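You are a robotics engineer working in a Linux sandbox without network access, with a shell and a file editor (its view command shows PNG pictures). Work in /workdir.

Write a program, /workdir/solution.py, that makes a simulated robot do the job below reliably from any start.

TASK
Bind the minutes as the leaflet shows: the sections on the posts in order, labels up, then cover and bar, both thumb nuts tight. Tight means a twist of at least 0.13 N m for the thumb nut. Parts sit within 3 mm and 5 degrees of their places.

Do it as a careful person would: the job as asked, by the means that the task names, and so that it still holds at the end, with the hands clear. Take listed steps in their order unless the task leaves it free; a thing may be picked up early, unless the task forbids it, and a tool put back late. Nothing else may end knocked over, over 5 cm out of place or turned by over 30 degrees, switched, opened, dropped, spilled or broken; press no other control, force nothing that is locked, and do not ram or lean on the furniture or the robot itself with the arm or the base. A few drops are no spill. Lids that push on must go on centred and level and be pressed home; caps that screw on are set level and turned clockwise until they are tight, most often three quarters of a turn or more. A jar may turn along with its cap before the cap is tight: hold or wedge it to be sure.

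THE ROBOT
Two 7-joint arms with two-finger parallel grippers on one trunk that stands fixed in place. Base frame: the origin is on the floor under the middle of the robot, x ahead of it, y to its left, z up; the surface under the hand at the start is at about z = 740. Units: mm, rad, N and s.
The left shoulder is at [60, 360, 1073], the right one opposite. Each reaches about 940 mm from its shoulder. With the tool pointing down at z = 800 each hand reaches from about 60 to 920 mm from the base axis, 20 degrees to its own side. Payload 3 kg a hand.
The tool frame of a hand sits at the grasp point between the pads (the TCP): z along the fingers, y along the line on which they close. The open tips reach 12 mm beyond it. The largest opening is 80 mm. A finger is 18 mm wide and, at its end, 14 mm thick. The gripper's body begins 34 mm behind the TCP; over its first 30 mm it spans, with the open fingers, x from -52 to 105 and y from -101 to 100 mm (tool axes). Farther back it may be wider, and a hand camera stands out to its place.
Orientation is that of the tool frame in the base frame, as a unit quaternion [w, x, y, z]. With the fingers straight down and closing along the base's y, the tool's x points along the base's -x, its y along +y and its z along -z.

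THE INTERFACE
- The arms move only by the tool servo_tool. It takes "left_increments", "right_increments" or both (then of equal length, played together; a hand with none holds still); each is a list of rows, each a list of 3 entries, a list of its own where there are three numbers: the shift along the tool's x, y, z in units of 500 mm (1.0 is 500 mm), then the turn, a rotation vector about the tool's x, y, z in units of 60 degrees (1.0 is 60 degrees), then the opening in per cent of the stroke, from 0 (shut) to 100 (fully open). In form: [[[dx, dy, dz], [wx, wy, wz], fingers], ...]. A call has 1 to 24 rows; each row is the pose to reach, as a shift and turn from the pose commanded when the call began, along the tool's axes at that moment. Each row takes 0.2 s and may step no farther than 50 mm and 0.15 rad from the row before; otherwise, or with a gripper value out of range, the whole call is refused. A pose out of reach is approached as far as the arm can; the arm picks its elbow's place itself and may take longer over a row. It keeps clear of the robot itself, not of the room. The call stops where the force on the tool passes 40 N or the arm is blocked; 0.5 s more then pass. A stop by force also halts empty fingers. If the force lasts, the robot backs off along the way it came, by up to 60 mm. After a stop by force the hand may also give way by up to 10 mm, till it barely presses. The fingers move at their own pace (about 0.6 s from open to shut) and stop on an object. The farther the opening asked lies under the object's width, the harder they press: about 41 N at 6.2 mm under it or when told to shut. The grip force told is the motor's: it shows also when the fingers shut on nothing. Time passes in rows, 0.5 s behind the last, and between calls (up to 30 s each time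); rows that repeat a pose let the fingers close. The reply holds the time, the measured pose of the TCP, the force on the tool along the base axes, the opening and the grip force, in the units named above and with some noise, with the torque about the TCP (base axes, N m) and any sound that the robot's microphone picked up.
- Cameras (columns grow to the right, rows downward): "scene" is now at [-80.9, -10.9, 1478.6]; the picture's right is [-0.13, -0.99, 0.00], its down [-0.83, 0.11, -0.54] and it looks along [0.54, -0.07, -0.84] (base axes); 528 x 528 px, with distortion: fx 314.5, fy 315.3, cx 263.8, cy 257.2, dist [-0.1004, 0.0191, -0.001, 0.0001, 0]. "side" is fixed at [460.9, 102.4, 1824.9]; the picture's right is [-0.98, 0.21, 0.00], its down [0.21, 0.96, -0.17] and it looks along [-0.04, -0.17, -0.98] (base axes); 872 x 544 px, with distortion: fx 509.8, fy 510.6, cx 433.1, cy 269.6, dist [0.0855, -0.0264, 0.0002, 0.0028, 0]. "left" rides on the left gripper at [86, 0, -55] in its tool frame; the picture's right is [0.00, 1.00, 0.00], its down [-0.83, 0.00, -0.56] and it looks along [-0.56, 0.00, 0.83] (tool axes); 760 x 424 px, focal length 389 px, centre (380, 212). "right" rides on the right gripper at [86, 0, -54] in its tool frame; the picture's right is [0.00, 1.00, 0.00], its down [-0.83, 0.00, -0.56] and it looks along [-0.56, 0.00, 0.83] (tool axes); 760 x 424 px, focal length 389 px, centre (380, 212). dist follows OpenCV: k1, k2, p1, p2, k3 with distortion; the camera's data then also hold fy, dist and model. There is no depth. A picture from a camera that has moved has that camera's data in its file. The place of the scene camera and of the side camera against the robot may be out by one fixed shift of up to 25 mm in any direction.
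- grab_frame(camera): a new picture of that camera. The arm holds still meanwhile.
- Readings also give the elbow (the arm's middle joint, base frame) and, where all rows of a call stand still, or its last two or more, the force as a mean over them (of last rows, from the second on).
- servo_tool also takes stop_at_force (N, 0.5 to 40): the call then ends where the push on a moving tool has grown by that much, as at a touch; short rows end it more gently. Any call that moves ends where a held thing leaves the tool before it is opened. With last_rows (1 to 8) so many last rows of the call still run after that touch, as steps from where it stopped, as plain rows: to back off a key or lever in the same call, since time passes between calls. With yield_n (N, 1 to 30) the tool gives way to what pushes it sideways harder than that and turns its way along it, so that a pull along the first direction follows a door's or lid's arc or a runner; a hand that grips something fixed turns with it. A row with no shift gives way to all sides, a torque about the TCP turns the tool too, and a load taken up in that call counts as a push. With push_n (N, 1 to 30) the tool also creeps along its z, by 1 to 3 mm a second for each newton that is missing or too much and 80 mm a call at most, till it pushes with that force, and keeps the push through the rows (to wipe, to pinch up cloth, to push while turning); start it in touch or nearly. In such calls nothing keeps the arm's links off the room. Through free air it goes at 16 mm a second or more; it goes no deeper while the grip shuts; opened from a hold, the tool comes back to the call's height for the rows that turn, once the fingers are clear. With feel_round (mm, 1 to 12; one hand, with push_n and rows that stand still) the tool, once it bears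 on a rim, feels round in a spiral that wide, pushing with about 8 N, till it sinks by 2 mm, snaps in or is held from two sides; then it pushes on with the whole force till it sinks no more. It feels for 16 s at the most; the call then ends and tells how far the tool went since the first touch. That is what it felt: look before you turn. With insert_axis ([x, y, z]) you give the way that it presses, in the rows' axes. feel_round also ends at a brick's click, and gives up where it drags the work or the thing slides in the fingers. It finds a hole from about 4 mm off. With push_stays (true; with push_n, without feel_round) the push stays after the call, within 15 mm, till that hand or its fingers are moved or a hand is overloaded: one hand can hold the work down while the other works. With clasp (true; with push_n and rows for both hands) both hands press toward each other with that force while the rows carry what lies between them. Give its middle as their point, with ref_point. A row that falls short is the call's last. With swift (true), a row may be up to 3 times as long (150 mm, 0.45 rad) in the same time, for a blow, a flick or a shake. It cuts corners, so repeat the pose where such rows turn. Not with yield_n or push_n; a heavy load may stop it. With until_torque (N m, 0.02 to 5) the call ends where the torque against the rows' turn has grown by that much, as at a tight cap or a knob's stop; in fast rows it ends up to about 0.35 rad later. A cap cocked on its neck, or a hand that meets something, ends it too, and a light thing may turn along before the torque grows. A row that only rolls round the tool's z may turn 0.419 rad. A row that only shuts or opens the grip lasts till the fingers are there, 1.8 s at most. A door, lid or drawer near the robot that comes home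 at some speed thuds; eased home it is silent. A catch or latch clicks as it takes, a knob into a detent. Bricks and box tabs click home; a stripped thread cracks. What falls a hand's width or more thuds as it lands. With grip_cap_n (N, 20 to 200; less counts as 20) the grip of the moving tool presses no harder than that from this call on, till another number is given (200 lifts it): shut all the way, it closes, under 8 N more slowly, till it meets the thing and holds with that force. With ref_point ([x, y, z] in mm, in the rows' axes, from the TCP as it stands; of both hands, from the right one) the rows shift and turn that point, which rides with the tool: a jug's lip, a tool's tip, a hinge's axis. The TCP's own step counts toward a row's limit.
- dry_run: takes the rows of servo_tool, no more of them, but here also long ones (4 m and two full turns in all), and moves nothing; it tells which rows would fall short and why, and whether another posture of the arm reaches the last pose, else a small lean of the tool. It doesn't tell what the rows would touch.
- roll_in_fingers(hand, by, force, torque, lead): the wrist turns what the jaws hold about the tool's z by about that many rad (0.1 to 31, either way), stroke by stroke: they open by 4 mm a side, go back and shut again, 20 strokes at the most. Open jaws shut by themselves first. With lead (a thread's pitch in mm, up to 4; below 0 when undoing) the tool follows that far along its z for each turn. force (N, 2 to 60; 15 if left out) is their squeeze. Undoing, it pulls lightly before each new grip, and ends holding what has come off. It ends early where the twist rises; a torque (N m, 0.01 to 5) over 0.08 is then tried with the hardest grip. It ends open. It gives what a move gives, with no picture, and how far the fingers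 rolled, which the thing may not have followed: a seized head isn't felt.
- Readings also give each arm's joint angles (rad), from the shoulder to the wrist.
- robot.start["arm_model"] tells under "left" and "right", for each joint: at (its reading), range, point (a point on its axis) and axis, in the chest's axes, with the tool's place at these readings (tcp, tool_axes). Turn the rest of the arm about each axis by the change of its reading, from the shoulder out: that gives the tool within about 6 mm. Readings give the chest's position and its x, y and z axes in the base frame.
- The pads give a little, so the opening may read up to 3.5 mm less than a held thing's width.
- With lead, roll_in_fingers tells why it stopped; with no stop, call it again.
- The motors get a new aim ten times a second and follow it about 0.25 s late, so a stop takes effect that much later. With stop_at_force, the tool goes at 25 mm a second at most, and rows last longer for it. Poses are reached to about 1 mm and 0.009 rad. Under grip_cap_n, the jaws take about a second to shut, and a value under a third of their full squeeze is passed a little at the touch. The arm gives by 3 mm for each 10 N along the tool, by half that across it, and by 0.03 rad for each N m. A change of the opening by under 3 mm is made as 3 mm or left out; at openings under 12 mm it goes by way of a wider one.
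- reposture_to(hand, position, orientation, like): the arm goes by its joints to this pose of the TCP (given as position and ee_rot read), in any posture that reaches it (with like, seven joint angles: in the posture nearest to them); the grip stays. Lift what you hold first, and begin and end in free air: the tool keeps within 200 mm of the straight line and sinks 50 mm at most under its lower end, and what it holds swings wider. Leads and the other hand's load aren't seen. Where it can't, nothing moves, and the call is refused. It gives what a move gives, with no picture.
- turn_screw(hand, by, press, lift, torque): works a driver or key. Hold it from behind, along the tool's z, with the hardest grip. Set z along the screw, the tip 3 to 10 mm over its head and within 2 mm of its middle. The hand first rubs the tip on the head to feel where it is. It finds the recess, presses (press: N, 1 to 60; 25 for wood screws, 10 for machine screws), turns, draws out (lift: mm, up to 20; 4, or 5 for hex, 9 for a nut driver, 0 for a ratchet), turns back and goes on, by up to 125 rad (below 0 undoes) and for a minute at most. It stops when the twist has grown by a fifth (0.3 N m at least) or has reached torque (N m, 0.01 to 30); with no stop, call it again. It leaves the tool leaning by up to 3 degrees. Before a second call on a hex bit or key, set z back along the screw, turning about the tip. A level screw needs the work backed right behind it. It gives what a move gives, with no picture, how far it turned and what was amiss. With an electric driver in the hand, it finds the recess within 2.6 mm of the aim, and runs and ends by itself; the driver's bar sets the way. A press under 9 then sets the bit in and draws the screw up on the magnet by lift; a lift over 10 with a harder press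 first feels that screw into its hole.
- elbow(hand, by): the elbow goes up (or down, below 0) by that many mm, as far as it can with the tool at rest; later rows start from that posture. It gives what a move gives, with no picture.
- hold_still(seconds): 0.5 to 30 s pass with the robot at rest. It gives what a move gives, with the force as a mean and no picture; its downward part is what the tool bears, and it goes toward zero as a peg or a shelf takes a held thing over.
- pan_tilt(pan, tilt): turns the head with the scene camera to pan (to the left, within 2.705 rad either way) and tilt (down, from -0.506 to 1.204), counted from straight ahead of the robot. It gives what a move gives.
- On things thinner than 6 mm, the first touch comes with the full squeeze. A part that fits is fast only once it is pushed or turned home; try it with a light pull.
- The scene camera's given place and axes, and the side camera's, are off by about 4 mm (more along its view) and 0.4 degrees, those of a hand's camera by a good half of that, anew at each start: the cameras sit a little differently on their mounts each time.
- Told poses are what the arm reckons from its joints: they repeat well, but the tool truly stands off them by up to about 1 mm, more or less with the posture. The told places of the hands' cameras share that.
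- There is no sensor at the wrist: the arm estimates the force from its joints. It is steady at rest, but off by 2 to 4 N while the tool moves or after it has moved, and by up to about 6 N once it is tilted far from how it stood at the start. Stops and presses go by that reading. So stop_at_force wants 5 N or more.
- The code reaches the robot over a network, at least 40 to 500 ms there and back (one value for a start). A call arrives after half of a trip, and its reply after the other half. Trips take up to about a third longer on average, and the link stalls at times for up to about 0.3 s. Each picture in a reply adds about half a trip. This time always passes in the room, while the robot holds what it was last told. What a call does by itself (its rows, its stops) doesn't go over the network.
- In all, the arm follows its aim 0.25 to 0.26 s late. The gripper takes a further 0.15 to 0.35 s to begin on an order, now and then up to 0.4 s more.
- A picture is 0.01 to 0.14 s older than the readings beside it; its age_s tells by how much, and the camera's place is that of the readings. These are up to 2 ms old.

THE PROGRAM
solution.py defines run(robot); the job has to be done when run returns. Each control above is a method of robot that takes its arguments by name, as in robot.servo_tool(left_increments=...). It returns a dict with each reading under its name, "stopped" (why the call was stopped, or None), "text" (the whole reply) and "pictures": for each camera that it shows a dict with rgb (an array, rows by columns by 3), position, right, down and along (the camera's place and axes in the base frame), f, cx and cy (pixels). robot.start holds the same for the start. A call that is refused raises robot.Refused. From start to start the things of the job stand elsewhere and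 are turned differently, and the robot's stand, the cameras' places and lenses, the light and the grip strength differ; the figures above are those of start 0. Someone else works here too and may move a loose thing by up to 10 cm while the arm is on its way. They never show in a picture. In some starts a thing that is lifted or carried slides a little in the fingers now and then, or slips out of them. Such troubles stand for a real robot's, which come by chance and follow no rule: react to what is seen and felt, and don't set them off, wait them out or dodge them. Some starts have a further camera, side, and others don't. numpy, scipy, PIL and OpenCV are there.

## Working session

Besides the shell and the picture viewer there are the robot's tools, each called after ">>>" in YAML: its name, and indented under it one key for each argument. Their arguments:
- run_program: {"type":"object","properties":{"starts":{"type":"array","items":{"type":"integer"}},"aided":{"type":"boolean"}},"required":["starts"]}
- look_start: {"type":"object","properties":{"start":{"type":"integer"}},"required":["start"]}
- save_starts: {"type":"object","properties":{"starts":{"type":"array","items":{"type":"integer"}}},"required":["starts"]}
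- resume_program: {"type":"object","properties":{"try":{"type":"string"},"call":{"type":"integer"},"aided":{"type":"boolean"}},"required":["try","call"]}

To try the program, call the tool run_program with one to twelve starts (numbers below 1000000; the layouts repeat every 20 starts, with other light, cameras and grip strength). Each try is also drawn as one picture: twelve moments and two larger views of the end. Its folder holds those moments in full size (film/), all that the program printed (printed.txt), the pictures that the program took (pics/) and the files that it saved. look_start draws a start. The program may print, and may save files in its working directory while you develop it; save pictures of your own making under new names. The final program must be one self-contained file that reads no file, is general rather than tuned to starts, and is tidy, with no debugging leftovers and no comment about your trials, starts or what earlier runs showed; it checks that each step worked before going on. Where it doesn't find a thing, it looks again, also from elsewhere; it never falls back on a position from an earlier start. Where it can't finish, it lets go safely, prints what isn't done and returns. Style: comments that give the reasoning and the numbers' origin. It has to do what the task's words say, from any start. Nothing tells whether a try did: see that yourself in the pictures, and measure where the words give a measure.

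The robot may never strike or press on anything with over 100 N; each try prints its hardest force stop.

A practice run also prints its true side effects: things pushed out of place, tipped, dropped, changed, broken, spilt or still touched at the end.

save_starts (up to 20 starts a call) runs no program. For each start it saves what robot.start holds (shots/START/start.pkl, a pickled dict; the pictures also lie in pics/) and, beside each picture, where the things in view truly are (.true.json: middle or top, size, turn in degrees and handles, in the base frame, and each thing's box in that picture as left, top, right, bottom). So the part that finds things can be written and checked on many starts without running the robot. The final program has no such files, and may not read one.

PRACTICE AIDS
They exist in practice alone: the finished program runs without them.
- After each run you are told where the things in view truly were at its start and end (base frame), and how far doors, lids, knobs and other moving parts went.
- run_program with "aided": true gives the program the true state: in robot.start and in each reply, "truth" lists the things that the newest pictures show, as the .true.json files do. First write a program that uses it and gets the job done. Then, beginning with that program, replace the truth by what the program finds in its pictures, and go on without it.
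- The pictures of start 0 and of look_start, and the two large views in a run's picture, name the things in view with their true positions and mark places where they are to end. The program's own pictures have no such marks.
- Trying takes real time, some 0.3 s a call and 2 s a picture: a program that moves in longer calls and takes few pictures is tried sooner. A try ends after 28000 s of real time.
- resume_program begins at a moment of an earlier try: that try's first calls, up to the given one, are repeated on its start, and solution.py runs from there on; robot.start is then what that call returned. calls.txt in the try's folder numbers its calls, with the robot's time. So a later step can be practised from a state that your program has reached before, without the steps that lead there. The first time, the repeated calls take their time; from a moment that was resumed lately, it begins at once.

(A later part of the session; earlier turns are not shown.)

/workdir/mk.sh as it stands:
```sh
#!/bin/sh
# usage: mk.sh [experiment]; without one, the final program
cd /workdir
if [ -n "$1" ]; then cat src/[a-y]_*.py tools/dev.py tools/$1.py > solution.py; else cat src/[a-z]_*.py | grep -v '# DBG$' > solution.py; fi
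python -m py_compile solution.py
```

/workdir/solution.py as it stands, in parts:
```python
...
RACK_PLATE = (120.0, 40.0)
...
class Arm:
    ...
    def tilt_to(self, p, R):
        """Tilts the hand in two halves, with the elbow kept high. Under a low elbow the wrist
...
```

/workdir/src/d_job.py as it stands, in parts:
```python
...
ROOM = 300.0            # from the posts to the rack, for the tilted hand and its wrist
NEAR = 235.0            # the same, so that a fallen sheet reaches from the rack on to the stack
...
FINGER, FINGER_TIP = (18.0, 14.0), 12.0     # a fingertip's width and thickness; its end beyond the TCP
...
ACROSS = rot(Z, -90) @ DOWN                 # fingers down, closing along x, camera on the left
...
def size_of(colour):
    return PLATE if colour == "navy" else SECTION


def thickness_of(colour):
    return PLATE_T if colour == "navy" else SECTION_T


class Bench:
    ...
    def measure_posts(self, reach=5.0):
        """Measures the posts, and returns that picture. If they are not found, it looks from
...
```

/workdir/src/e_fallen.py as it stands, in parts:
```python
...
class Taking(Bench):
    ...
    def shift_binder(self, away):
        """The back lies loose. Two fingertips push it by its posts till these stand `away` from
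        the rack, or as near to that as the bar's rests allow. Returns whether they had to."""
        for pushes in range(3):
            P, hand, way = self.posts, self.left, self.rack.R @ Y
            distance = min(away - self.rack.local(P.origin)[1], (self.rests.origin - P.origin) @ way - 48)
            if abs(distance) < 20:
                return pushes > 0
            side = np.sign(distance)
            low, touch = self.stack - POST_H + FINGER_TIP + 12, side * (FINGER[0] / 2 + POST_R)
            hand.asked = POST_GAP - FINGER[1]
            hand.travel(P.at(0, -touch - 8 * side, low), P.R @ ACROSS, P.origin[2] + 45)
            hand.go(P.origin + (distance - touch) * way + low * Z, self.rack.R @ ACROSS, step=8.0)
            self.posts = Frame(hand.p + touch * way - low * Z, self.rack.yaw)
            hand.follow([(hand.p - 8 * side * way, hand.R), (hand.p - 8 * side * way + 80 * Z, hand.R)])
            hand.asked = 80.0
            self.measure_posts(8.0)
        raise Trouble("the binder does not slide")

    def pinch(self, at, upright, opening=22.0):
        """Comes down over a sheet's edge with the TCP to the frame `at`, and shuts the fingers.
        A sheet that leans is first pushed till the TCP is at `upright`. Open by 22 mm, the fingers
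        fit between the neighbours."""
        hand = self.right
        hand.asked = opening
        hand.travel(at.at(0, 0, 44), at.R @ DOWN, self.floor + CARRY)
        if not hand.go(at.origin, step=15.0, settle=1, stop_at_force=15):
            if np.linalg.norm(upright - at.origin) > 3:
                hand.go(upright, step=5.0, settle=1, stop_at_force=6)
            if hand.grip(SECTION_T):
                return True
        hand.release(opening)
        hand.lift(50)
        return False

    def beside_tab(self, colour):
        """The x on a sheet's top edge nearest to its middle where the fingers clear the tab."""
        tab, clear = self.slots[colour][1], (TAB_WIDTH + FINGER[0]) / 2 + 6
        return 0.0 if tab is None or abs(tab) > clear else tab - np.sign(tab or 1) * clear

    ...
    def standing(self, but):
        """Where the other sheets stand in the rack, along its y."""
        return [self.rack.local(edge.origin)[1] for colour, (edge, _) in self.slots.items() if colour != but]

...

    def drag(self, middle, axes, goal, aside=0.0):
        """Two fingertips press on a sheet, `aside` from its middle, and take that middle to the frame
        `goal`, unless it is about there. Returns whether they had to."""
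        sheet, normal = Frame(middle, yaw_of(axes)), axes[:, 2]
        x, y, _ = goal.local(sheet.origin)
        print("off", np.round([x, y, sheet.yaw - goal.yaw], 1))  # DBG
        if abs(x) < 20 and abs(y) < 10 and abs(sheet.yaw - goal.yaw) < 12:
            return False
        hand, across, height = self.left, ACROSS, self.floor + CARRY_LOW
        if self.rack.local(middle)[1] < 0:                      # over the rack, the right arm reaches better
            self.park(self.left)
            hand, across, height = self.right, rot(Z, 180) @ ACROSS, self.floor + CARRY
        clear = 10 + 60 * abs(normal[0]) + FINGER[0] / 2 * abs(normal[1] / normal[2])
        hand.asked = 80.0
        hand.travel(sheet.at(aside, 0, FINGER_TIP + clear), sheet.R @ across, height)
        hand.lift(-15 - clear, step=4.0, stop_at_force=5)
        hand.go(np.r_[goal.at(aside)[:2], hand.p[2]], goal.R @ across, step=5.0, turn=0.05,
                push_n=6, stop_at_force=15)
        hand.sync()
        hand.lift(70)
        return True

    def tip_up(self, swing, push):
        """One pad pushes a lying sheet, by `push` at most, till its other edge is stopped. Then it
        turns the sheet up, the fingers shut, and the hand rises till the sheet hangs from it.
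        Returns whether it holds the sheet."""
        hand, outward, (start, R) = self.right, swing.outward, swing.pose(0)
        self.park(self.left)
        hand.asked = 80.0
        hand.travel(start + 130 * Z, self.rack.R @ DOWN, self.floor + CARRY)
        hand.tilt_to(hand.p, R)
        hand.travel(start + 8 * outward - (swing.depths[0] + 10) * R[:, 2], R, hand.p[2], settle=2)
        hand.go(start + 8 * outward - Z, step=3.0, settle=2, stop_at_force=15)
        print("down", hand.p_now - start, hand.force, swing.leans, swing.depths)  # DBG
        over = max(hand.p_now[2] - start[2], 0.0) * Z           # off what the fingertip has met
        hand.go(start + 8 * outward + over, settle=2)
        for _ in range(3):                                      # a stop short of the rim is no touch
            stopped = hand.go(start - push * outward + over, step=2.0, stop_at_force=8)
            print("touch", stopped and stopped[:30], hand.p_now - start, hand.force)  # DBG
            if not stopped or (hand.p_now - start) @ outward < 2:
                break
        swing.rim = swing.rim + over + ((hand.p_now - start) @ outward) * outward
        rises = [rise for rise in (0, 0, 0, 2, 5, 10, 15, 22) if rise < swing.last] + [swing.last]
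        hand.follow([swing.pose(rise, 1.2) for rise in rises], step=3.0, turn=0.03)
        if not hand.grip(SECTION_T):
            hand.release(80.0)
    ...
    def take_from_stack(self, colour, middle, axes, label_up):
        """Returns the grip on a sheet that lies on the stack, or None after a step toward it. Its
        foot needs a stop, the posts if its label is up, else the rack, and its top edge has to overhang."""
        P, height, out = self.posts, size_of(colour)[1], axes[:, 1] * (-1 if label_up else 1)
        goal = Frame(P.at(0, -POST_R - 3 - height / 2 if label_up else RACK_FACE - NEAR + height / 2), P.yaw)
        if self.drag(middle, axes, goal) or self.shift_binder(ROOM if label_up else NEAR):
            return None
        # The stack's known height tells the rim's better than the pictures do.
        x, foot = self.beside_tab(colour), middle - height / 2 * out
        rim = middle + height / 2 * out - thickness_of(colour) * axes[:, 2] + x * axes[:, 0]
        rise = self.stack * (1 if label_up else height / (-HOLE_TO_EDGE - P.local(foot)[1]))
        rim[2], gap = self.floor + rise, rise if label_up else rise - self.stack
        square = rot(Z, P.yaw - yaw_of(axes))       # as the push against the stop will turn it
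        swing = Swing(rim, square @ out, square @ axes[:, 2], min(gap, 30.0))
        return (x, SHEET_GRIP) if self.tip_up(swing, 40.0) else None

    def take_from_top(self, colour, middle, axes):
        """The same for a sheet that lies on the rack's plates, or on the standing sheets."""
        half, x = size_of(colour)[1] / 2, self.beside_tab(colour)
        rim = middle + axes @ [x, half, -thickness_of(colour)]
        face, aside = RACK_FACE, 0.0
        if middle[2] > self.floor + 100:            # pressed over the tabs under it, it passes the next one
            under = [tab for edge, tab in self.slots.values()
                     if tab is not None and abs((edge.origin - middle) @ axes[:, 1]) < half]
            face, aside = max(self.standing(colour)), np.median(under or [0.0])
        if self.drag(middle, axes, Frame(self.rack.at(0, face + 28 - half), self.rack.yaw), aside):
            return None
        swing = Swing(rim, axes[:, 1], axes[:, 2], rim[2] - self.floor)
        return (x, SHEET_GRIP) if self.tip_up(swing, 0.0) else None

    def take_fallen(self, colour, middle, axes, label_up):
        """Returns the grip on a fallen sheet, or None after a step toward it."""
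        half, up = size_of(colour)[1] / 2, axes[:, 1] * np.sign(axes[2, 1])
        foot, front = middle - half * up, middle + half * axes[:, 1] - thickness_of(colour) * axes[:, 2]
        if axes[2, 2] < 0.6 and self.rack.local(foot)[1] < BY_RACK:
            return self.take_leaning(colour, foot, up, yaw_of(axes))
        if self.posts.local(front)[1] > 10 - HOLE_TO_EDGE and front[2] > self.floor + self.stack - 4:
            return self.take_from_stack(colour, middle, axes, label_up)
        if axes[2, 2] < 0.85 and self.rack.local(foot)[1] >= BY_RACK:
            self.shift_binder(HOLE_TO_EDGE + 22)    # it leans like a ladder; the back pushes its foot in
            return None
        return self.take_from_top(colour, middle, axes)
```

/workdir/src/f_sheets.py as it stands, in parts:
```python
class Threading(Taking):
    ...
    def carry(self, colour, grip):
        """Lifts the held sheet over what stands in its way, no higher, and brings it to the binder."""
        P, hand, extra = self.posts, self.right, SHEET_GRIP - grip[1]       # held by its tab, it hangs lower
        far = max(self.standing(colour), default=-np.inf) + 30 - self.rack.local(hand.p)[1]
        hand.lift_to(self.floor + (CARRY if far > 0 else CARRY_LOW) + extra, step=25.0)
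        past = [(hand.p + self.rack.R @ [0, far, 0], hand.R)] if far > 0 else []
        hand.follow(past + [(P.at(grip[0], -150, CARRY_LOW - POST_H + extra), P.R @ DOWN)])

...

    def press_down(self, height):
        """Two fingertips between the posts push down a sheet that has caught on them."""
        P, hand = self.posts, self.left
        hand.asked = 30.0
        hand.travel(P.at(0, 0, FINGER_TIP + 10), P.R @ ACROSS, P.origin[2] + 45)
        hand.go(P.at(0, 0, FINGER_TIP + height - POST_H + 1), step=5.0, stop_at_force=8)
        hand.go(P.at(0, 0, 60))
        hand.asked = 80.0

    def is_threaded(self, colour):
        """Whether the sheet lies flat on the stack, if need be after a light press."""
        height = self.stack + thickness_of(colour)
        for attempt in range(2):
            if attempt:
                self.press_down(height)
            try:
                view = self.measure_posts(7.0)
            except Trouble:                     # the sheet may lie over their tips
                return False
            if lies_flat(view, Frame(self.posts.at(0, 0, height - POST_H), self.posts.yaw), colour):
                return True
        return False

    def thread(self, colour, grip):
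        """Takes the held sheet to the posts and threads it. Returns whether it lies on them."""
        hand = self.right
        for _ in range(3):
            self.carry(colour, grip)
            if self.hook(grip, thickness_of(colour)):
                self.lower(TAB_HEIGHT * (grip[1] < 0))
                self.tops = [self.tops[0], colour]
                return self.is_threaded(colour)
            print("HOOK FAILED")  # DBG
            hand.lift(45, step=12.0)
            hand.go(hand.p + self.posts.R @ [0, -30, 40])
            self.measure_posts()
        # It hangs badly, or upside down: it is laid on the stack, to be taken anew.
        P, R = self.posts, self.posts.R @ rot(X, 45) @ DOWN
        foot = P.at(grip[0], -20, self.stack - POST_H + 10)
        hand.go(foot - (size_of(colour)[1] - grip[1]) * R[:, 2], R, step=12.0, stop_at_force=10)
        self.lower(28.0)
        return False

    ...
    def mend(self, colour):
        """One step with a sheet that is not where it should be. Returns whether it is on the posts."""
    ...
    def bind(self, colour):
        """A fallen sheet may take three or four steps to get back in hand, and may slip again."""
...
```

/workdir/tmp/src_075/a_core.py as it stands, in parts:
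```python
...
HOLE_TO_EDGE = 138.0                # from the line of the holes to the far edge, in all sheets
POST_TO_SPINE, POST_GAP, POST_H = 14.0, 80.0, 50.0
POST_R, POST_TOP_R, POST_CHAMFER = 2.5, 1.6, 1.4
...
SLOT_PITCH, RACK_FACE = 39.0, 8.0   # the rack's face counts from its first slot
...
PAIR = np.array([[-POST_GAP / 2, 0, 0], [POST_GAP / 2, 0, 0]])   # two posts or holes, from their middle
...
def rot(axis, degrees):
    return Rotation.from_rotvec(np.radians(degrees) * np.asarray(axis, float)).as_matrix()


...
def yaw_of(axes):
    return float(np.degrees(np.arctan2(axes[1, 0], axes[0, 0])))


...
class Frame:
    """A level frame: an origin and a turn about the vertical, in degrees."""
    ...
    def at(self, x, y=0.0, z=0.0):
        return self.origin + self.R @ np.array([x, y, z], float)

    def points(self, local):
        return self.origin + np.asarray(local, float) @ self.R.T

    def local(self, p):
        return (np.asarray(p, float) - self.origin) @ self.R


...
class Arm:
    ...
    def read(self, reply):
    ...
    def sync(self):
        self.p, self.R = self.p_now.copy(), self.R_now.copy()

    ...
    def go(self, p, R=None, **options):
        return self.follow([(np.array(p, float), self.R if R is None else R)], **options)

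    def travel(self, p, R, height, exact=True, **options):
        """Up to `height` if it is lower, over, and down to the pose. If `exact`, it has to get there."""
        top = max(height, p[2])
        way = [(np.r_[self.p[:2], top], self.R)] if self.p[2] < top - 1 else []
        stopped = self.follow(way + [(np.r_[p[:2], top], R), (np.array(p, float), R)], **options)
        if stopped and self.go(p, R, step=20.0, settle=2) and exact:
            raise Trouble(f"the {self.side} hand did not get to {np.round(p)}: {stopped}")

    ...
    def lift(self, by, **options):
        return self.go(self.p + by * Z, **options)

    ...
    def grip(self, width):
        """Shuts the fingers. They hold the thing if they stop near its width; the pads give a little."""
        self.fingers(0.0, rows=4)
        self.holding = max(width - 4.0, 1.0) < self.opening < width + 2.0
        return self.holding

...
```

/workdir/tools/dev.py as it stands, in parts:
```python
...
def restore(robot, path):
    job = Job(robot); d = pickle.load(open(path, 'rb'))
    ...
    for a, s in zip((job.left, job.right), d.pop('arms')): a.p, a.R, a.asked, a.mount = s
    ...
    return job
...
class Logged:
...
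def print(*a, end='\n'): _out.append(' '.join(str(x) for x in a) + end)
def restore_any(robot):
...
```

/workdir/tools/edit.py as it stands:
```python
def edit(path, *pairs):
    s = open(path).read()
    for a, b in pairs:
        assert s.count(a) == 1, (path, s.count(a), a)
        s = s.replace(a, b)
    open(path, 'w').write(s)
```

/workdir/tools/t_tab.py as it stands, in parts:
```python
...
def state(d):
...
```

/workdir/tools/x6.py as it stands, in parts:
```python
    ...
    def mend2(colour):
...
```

```bash
cd /workdir && cp -r src tmp/src_078 && python - <<'E'
import sys; sys.path.insert(0,'tools')
from edit import edit
edit('src/e_fallen.py',
("""self.rack.R @ ACROSS, step=8.0)
            self.posts = Frame(hand.p + touch""","""self.rack.R @ ACROSS, step=8.0,
                    stop_at_force=20)
            self.posts = Frame(hand.p + touch"""),
('''    def drag(self, middle, axes, goal, aside=0.0):
        """Two fingertips press on a sheet, `aside` from its middle, and take that middle to the frame
        `goal`, unless it is about there. Returns whether they had to."""
        sheet, normal = Frame(middle, yaw_of(axes)), axes[:, 2]
        x, y, _ = goal.local(sheet.origin)
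        print("off", np.round([x, y, sheet.yaw - goal.yaw], 1))  # DBG
        if abs(x) < 20 and abs(y) < 10 and abs(sheet.yaw - goal.yaw) < 12:
            return False
        hand,''','''    def drag(self, middle, axes, goal, aside=0.0):
        """Two fingertips press on a sheet, `aside` from its middle, and take that middle to the frame `goal`."""
        sheet, normal = Frame(middle, yaw_of(axes)), axes[:, 2]
        hand,'''),
('''        hand.lift(70)
        return True

    def tip_up''','''        hand.lift(70)

    def bring_near(self, middle, axes, goal, aside=0.0):
        """Drags a sheet unless it is about at the goal. Returns whether it had to."""
        x, y, _ = goal.local(middle)
        print("off", np.round([x, y, yaw_of(axes) - goal.yaw], 1))  # DBG
        far = abs(x) > 20 or abs(y) > 10 or abs(yaw_of(axes) - goal.yaw) > 12
        if far:
            self.drag(middle, axes, goal, aside)
        return far

    def turn_on_post(self, colour, middle, axes):
        """A sheet that is on one post only is turned about it, a little past square, so that the
        other hole drops over its tip. Returns whether the sheet is such a one."""
        P = self.posts
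        holes = middle + (PAIR + [0, HOLE_TO_EDGE - size_of(colour)[1] / 2, 0]) @ axes.T
        gaps = np.linalg.norm((holes - P.points(PAIR))[:, :2], axis=1)
        print("on post", gaps)  # DBG
        if gaps.min() > 4:
            return False
        post, turn = P.points(PAIR)[np.argmin(gaps)], P.yaw - yaw_of(axes)
        turn += 3 * np.sign(turn)
        self.drag(middle, axes, Frame(post + rot(Z, turn) @ (middle - post), yaw_of(axes) + turn))
        return True

    def tip_up'''),
('''        goal = Frame(P.at(0, -POST_R - 3 - height / 2 if label_up else RACK_FACE - NEAR + height / 2), P.yaw)
        if self.drag(middle, axes, goal) or self.shift_binder(ROOM if label_up else NEAR):
            return None
        # The stack's known height tells the rim's better than the pictures do.
        x, foot = self.beside_tab(colour), middle - height / 2 * out
''','''        x, foot = self.beside_tab(colour), middle - height / 2 * out
        y = -POST_R - 3 - height / 2 if label_up else RACK_FACE - NEAR + height / 2
        if self.rack.local(foot)[1] < RACK_FACE + 6 and foot[2] > self.floor + RACK_PLATE[1] - 5:
            y += 30                                 # first off the plate that its foot lies on
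        if self.bring_near(middle, axes, Frame(P.at(0, y), P.yaw)) or self.shift_binder(ROOM if label_up else NEAR):
            return None
        # The stack's known height tells the rim's better than the pictures do.
'''),
('''        face, aside = RACK_FACE, 0.0
''','''        nearest = max(self.standing(colour), default=-np.inf)
        y, aside = max(RACK_FACE + 28, nearest + 2 * half - 3) - half, 0.0      # it overhangs by 28 mm or more
'''),
('''            face, aside = max(self.standing(colour)), np.median(under or [0.0])
        if self.drag(middle, axes, Frame(self.rack.at(0, face + 28 - half), self.rack.yaw), aside):
''','''            y, aside = nearest + 28 - half, np.median(under or [0.0])
        if self.bring_near(middle, axes, Frame(self.rack.at(0, y), self.rack.yaw), aside):
'''),
('''        if self.posts.local(front)[1] > 10 - HOLE_TO_EDGE and front[2] > self.floor + self.stack - 4:
            return self.take_from_stack(colour, middle, axes, label_up)
''','''        if label_up and self.turn_on_post(colour, middle, axes):
            return None
        if front[2] > self.floor + self.stack - 4 and self.posts.local(front)[1] > 10 - HOLE_TO_EDGE:
            return self.take_from_stack(colour, middle, axes, label_up)
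        if front[2] > self.floor + self.stack - 4 and self.posts.local(front)[1] > -35 - HOLE_TO_EDGE:
            if self.shift_binder(NEAR):             # only a tab or a corner holds it up: the stack goes under
                return None
'''))
edit('src/f_sheets.py',
('''        hand = self.right
        for _ in range(3):
            self.carry(colour, grip)
            if self.hook''','''        hand = self.right
        self.carry(colour, grip)
        for _ in range(3 if abs(grip[0]) < POST_GAP / 3 else 0):    # held further out, it would tip off a post
            if self.hook'''),
('''            self.measure_posts()
        # It hangs badly''','''            self.measure_posts()
        # It hangs badly'''),
('''        hand.go(foot - (size_of(colour)[1] - grip[1]) * R[:, 2], R, step=12.0, stop_at_force=10)
''','''        p = foot - (size_of(colour)[1] - grip[1]) * R[:, 2]
        hand.tilt_to(p + self.posts.R @ [0, -25, 30], R)
        hand.go(p, step=12.0, stop_at_force=10)
'''))
E
cat tools/x10.py; sed -n '/def thread/,/def get_ready/p' src/f_sheets.py; ls runs/078_start409/*.pkl runs/078_start401/*.pkl
```

```text
def brief():
    keep = ('sheet', 'label', 'off', 'touch', 'tipped', 'HOOK', 'DROP', 'BOUND', 'FAIL', 'edge', 'Trouble', '  File', 'fell', 'NO ')
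    L = ''.join(_out).split('\n')
    return '\n'.join(l.replace('stopped in row', '').replace('(right hand)', '') for l in L if l.startswith(keep) or 'Error' in l or 'Trouble' in l)
def run(robot):
    robot = Logged(robot); job = restore_any(robot)
    c = getattr(job, 'colour', None) or [c for c in ('orange', 'purple', 'blue', 'green', 'yellow', 'red', 'navy') if c in job.slots][0]
    try:
        job.right.holding = False
        job.fetch = job.mend; job.bind(c); print('BOUND', c, robot.n)
    except Exception as e:
        print('FAILED at call', robot.n, traceback.format_exc()[-400:])
    finish(robot, 1); builtins.print(brief()[-1200:])
    def thread(self, colour, grip):
        """Takes the held sheet to the posts and threads it. Returns whether it lies on them."""
        hand = self.right
        self.carry(colour, grip)
        for _ in range(3 if abs(grip[0]) < POST_GAP / 3 else 0):    # held further out, it would tip off a post
            if self.hook(grip, thickness_of(colour)):
                self.lower(TAB_HEIGHT * (grip[1] < 0))
                self.tops = [self.tops[0], colour]
                return self.is_threaded(colour)
            print("HOOK FAILED")  # DBG
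            hand.lift(45, step=12.0)
            hand.go(hand.p + self.posts.R @ [0, -30, 40])
            self.measure_posts()
        # It hangs badly, or upside down: it is laid on the stack, to be taken anew.
        P, R = self.posts, self.posts.R @ rot(X, 45) @ DOWN
        foot = P.at(grip[0], -20, self.stack - POST_H + 10)
        p = foot - (size_of(colour)[1] - grip[1]) * R[:, 2]
        hand.tilt_to(p + self.posts.R @ [0, -25, 30], R)
        hand.go(p, step=12.0, stop_at_force=10)
        self.lower(28.0)
        return False

    def get_ready(self):
runs/078_start401/drop_52.pkl
runs/078_start401/end.pkl
runs/078_start401/log.pkl
runs/078_start409/drop_191.pkl
runs/078_start409/drop_249.pkl
runs/078_start409/drop_367.pkl
runs/078_start409/drop_52.pkl
runs/078_start409/end.pkl
runs/078_start409/log.pkl
```

```bash
cd /workdir && python - <<'E'
import sys; sys.path.insert(0,'tools')
from edit import edit
edit('tools/x10.py',
("""    robot = Logged(robot); job = restore_any(robot)
""","""    robot = Logged(robot); path = open('/workdir/tmp/state.txt').read().strip()
    job = restore(robot, path) if path else restore_any(robot)
    if path:
        for a in (job.left, job.right): a.sync(); a.asked = a.opening
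    fs = job.find_sheet
    def find_sheet(colour):
        m, A, up = fs(colour); l = job.rack.local(m)
        print('SEEN', robot.n, f"{'U' if up else 'D'}({l[0]:.0f},{l[1]:.0f},{l[2]:.0f},t{np.degrees(np.arctan2(-A[1, 2], A[2, 2])):.0f},y{yaw_of(A):.0f})")
        return m, A, up
    job.find_sheet = find_sheet
"""),
("keep = ('sheet', 'label', 'off',","keep = ('SEEN', 'on post', 'off',"))
E
echo /workdir/runs/078_start409/drop_367.pkl > tmp/state.txt; ./mk.sh x10 && echo BUILT
```

```text
BUILT
```

>>> resume_program:
  try: "078_start409"
  call: 400
  aided: true

```text
start 409: the program ran to its end; ended at 1140 s after 213 calls; force stops 0; side effects: none; picture: runs/079_start409/film.png
truly, at the start (base frame, mm): orange section middle [608.0, -268.0, 829.0], turned 32.0 degrees; purple section middle [608.0, -385.0, 829.0], turned 32.0 degrees; blue section middle [608.0, -190.0, 829.0], turned 31.0 degrees; green section middle [608.0, -307.0, 829.0], turned 31.0 degrees; yellow section middle [608.0, -229.0, 829.0], turned 30.0 degrees; red section middle [608.0, -346.0, 829.0], turned 30.0 degrees; binder cover middle [608.0, -424.0, 825.0], turned -46.0 degrees; clamp bar middle [618.0, 160.0, 763.0], turned -90.0 degrees; thumb nut middle [713.0, 313.0, 756.0], turned 110.0 degrees; thumb nut middle [698.0, 95.0, 756.0], turned -106.0 degrees; binder back middle [623.0, -30.0, 774.0], turned -90.0 degrees; binding board middle [588.0, -50.0, 764.0], turned -90.0 degrees; white lead middle [694.0, -640.0, 743.0]; white plug middle [785.0, -604.0, 747.0], turned -90.0 degrees; white plug middle [785.0, -676.0, 747.0], turned -90.0 degrees
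truly, at the end (base frame, mm): orange section middle [626.0, 34.0, 755.0], turned -90.0 degrees; purple section middle [625.0, 34.0, 760.0], turned -90.0 degrees; blue section middle [625.0, 34.0, 765.0], turned -90.0 degrees; green section middle [625.0, 35.0, 770.0], turned -90.0 degrees; yellow section middle [608.0, -230.0, 829.0], turned 49.0 degrees; red section middle [608.0, -346.0, 829.0], turned 49.0 degrees; binder cover middle [608.0, -424.0, 825.0], turned -12.0 degrees; clamp bar middle [618.0, 160.0, 763.0], turned -90.0 degrees; thumb nut middle [713.0, 312.0, 756.0], turned 110.0 degrees; thumb nut middle [618.0, 262.0, 756.0], turned -105.0 degrees; binder back middle [625.0, 41.0, 774.0], turned -90.0 degrees; binding board middle [588.0, -50.0, 764.0], turned -90.0 degrees; binder leaflet middle [881.0, -14.0, 873.0], turned -92.0 degrees


SEEN 16 D(-17,77,38,t-7,y-9)
SEEN 39 D(-15,56,39,t-9,y-8)
off [-34.7 -61.   -8.6]
SEEN 61 D(6,86,24,t14,y-1)
off [-13.1  -0.4  -1.2]
touch  4 : [0.28 3.62 2.86] [ 0.1 -0.5  2.6]
touch  10  [ -0.22 -11.98   2.66] [0.4 1.3 1.4]
tipped 4.9 [2.3 3.5 0.3]
SEEN 107 D(13,181,25,t-0,y-0)
off [-4.7 36.1 -0.2]
SEEN 130 D(19,145,24,t14,y-0)
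off [ 1.4 -0.3 -0.5]
SEEN 153 D(20,87,24,t14,y3)
off [ 1.8 -0.4  2.6]
touch None [  0.26 -34.67   2.86] [-1.4  9.7  3.4]
tipped 5.9 [-2.1  7.6  2.6]
HOOK FAILED
BOUND green 213
```

```bash
cd /workdir && grep -n -A12 "^tipped" runs/079_start409/out.txt | cut -c1-150 | grep -v "^.*sheet \|in rack" | head -36; echo /workdir/runs/078_start401/drop_52.pkl > tmp/state.txt
```

```text
25:tipped 4.9 [2.3 3.5 0.3]
26-posts [-0.9 -2.9 -0.7] 1.24 [0.75, 0.69]
27-posts [ 0.4 -0.7  0.5] -1.33 [0.75, 0.69]
28-!! 91 carry stopped in row 4 (right hand): the held thing left the tool; the commanded pose is now the []
31-SEEN 107 D(13,181,25,t-0,y-0)
32-label up False
33-posts [-0.1  0.5  0. ] 0.12 [0.72, 0.7]
34-off [-4.7 36.1 -0.2]
35-!! 111 drag stopped in row 5 (left hand): the force on the tool changed by as much as was asked; the c []
--
51:tipped 5.9 [-2.1  7.6  2.6]
52-posts [ 0.1 -2.3  0.2] 0.35 [0.74, 0.71]
53-posts [ 0.1 -0.2  0.3] -0.1 [0.73, 0.69]
54-holes [ -6.8 -38.8  -2.7] [ -6.6 -30.8 -22.7] 23.69 0.36 [-1.5 -1.1  0.5]
55-HOOK FAILED
56-posts [-0.   0.4  0.3] -0.07 [0.74, 0.75]
57-holes [  4.  -22.3  27. ] [  4.1 -14.3   7. ] 0.16 0.53 [-1.3 -1.5 -0.8]
58-posts [ 0.1  0.4 -0.2] -0.16 [0.67, 0.78]
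59-holes [-1.   1.8  4.9] [-1.   0.8  0.9] 0.71 0.56 [-1.9 -0.8  0.1]
60-holes [0.  0.6 3.5] [ 0.  -0.4 -0.5] 0.07 0.56 [-1.3 -1.3 -1.1]
61-holes [-0.  -1.4 -3.4] [-0.   0.4 -0.5] 0.04 0.62 [-1.7  0.8  1.3]
62-posts [ 0.  -0.4  0.2] 0.2 [0.73, 0.72]
63-flat [-0.51 -0.33] 0.21 1.0
```

>>> resume_program:
  try: "078_start401"
  call: 52
  aided: true

```text
start 401: the program ran to its end; ended at 409 s after 162 calls; force stops 0; side effects: none; picture: runs/080_start401/film.png
truly, at the start (base frame, mm): orange section middle [558.0, -168.0, 829.0], turned 39.0 degrees; purple section middle [558.0, -285.0, 829.0], turned 38.0 degrees; blue section middle [558.0, -90.0, 829.0], turned 37.0 degrees; green section middle [558.0, -207.0, 829.0], turned 37.0 degrees; yellow section middle [558.0, -129.0, 829.0], turned 36.0 degrees; red section middle [558.0, -246.0, 829.0], turned 36.0 degrees; binder cover middle [558.0, -324.0, 825.0], turned -52.0 degrees; clamp bar middle [568.0, 260.0, 763.0], turned -90.0 degrees; thumb nut middle [691.0, 250.0, 756.0], turned 149.0 degrees; thumb nut middle [435.0, 351.0, 756.0], turned 85.0 degrees; binder back middle [573.0, 70.0, 774.0], turned -90.0 degrees; binding board middle [538.0, 50.0, 764.0], turned -90.0 degrees; binder leaflet middle [821.0, -41.0, 873.0], turned -93.0 degrees
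truly, at the end (base frame, mm): orange section middle [571.0, 150.0, 755.0], turned -91.0 degrees; purple section middle [558.0, -285.0, 829.0], turned 52.0 degrees; blue section middle [558.0, -90.0, 829.0], turned 51.0 degrees; green section middle [558.0, -207.0, 829.0], turned 50.0 degrees; yellow section middle [558.0, -129.0, 829.0], turned 50.0 degrees; red section middle [558.0, -246.0, 829.0], turned 49.0 degrees; binder cover middle [558.0, -324.0, 825.0], turned -48.0 degrees; clamp bar middle [568.0, 260.0, 763.0], turned -90.0 degrees; thumb nut middle [567.0, 359.0, 756.0], turned 149.0 degrees; thumb nut middle [435.0, 351.0, 756.0], turned 85.0 degrees; binder back middle [571.0, 157.0, 774.0], turned -91.0 degrees; binding board middle [538.0, 50.0, 764.0], turned -90.0 degrees; binder leaflet middle [821.0, -41.0, 873.0], turned -93.0 degrees


SEEN 19 U(3,-10,87,t86,y-1)
SEEN 54 U(6,213,8,t-1,y-4)
on post [20.79 25.71]
off [-8.4 -5.2 -3.6]
touch  12  [-0.1  12.    0.57] [ 0.6  0.2 -0.3]
tipped 79.8 [ 2.1 -2.1 -1.3]
SEEN 88 U(5,226,7,t-1,y-4)
on post [15.01 18.73]
off [-8.1  1.5 -2.8]
touch  8 : [0.34 2.59 0.07] [ 2.8  1.2 -0.9]
tipped 80.0 [ 2.5 -1.1 -2.3]
SEEN 123 U(6,230,7,t-1,y-3)
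on post [15.1  17.74]
off [-7.5  2.  -2. ]
touch  10  [0.4  8.05 0.37] [ 1.5  0.  -0.8]
tipped 4.8 [3.7 0.4 0.9]
BOUND orange 162
```

```bash
cd /workdir && echo /workdir/runs/078_start401/end.pkl > tmp/state.txt
```

```text
(no output)
```

>>> resume_program:
  try: "078_start401"
  call: 118
  aided: true

```text
start 401: the program ran to its end; ended at 678 s after 253 calls; force stops 0; side effects: none; picture: runs/081_start401/film.png
truly, at the start (base frame, mm): orange section middle [558.0, -168.0, 829.0], turned 39.0 degrees; purple section middle [558.0, -285.0, 829.0], turned 38.0 degrees; blue section middle [558.0, -90.0, 829.0], turned 37.0 degrees; green section middle [558.0, -207.0, 829.0], turned 37.0 degrees; yellow section middle [558.0, -129.0, 829.0], turned 36.0 degrees; red section middle [558.0, -246.0, 829.0], turned 36.0 degrees; binder cover middle [558.0, -324.0, 825.0], turned -52.0 degrees; clamp bar middle [568.0, 260.0, 763.0], turned -90.0 degrees; thumb nut middle [691.0, 250.0, 756.0], turned 149.0 degrees; thumb nut middle [435.0, 351.0, 756.0], turned 85.0 degrees; binder back middle [573.0, 70.0, 774.0], turned -90.0 degrees; binding board middle [538.0, 50.0, 764.0], turned -90.0 degrees; binder leaflet middle [821.0, -41.0, 873.0], turned -93.0 degrees
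truly, at the end (base frame, mm): orange section middle [570.0, 149.0, 776.0], turned -93.0 degrees; purple section middle [558.0, -285.0, 829.0], turned 50.0 degrees; blue section middle [558.0, -90.0, 829.0], turned 50.0 degrees; green section middle [558.0, -207.0, 829.0], turned 49.0 degrees; yellow section middle [558.0, -129.0, 829.0], turned 48.0 degrees; red section middle [558.0, -246.0, 829.0], turned 47.0 degrees; binder cover middle [558.0, -324.0, 825.0], turned -45.0 degrees; clamp bar middle [568.0, 260.0, 763.0], turned -90.0 degrees; binder back middle [570.0, 153.0, 774.0], turned -93.0 degrees; binding board middle [538.0, 50.0, 764.0], turned -90.0 degrees; binder leaflet middle [821.0, -41.0, 873.0], turned -93.0 degrees; white lead middle [644.0, -540.0, 743.0]


SEEN 15 U(14,243,39,t4,y-4)
on post [12.21  2.66]
SEEN 36 U(13,242,38,t13,y-3)
on post [6.46 0.5 ]
SEEN 58 U(19,238,33,t20,y2)
on post [3.26 2.97]
SEEN 79 U(17,241,31,t19,y0)
on post [1.85 1.3 ]
SEEN 100 U(18,241,31,t18,y0)
on post [1.96 0.26]
SEEN 121 U(18,241,31,t18,y0)
on post [1.36 1.13]
SEEN 142 U(17,242,31,t18,y-0)
on post [2.04 1.49]
SEEN 163 U(16,244,31,t18,y-1)
on post [1.55 1.27]
SEEN 184 U(15,245,32,t18,y-1)
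on post [1.62 1.25]
SEEN 205 U(14,246,31,t19,y-1)
on post [2.24 1.65]
SEEN 226 U(13,247,31,t18,y-2)
on post [2.15 1.57]
SEEN 247 U(12,248,32,t18,y-2)
on post [2.   1.42]
FAILED at call 253 Traceback (most recent call last):
  File "solution.py", line 1859, in run
  File "solution.py", line 1439, in bind
    raise Trouble(f"the {colour} sheet did not go on the posts")
<run_path>.Trouble: the orange sheet did not go on the posts
```

```bash
cd /workdir && python - <<'E'
import sys; sys.path.insert(0,'tools')
from edit import edit
edit('src/e_fallen.py',
('''        """A sheet that is on one post only is turned about it, a little past square, so that the
        other hole drops over its tip. Returns whether the sheet is such a one."""''',
'''        """A sheet that is on one post only is turned about it, a little past square, so that the other
        hole drops over its tip, and then pressed down. Returns whether the sheet is such a one."""'''),
('''        turn += 3 * np.sign(turn)
        self.drag(middle, axes, Frame(post + rot(Z, turn) @ (middle - post), yaw_of(axes) + turn))
        return True
''','''        turn += 3 * np.sign(turn)
        if gaps.max() > 2.5:
            self.drag(middle, axes, Frame(post + rot(Z, turn) @ (middle - post), yaw_of(axes) + turn))
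        self.press_down(self.stack + thickness_of(colour))
        return True
'''),
('''    def turn_on_post(''','''    def press_down(self, height):
        """Two fingertips between the posts push down a sheet that has caught on them."""
        P, hand = self.posts, self.left
        hand.asked = 30.0
        hand.travel(P.at(0, 0, FINGER_TIP + 15), P.R @ ACROSS, P.origin[2] + 45)
        hand.go(P.at(0, 0, FINGER_TIP + height - POST_H + 1), step=5.0, stop_at_force=10)
        hand.go(P.at(0, 0, 60))
        hand.asked = 80.0

    def turn_on_post('''))
s=open('src/f_sheets.py').read(); a=s.index('    def press_down'); b=s.index('    def is_threaded'); open('src/f_sheets.py','w').write(s[:a]+s[b:])
edit('tools/x10.py',("job.fetch = job.mend; job.bind(c)","job.fetch = job.mend; mend = job.mend; cnt = []\n        def mend2(c):\n            cnt.append(1); assert len(cnt) < 6; return mend(c)\n        job.mend = mend2; job.bind(c)"))
E
./mk.sh x10 && echo BUILT
```

```text
BUILT
```

>>> resume_program:
  try: "078_start401"
  call: 118
  aided: true

```text
start 401: the program ran to its end; ended at 368 s after 90 calls; force stops 0; side effects: none; picture: runs/082_start401/film.png
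truly, at the start (base frame, mm): orange section middle [558.0, -168.0, 829.0], turned 39.0 degrees; purple section middle [558.0, -285.0, 829.0], turned 38.0 degrees; blue section middle [558.0, -90.0, 829.0], turned 37.0 degrees; green section middle [558.0, -207.0, 829.0], turned 37.0 degrees; yellow section middle [558.0, -129.0, 829.0], turned 36.0 degrees; red section middle [558.0, -246.0, 829.0], turned 36.0 degrees; binder cover middle [558.0, -324.0, 825.0], turned -52.0 degrees; clamp bar middle [568.0, 260.0, 763.0], turned -90.0 degrees; thumb nut middle [691.0, 250.0, 756.0], turned 149.0 degrees; thumb nut middle [435.0, 351.0, 756.0], turned 85.0 degrees; binder back middle [573.0, 70.0, 774.0], turned -90.0 degrees; binding board middle [538.0, 50.0, 764.0], turned -90.0 degrees; binder leaflet middle [821.0, -41.0, 873.0], turned -93.0 degrees
truly, at the end (base frame, mm): orange section middle [575.0, 139.0, 755.0], turned -90.0 degrees; purple section middle [558.0, -285.0, 829.0], turned 50.0 degrees; blue section middle [558.0, -90.0, 829.0], turned 49.0 degrees; green section middle [558.0, -207.0, 829.0], turned 48.0 degrees; yellow section middle [558.0, -129.0, 829.0], turned 48.0 degrees; red section middle [558.0, -246.0, 829.0], turned 47.0 degrees; binder cover middle [558.0, -324.0, 825.0], turned -47.0 degrees; clamp bar middle [568.0, 260.0, 763.0], turned -90.0 degrees; thumb nut middle [567.0, 359.0, 756.0], turned 149.0 degrees; thumb nut middle [435.0, 351.0, 756.0], turned 84.0 degrees; binder back middle [574.0, 145.0, 774.0], turned -90.0 degrees; binding board middle [538.0, 50.0, 764.0], turned -90.0 degrees; binder leaflet middle [821.0, -41.0, 873.0], turned -93.0 degrees; white lead middle [644.0, -540.0, 743.0]


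SEEN 15 U(14,243,40,t5,y-4)
on post [11.96  2.84]
SEEN 39 U(16,242,39,t4,y-2)
on post [10.28  2.77]
SEEN 64 U(16,240,38,t6,y-0)
on post [6.65 3.6 ]
SEEN 88 U(17,240,8,t-1,y-0)
BOUND orange 90
```

```bash
cd /workdir && sed -i 's/turn += 3 \* np.sign(turn)/turn += 5 * np.sign(turn)/' src/e_fallen.py && ./mk.sh x6 && echo BUILT
```

```text
BUILT
```

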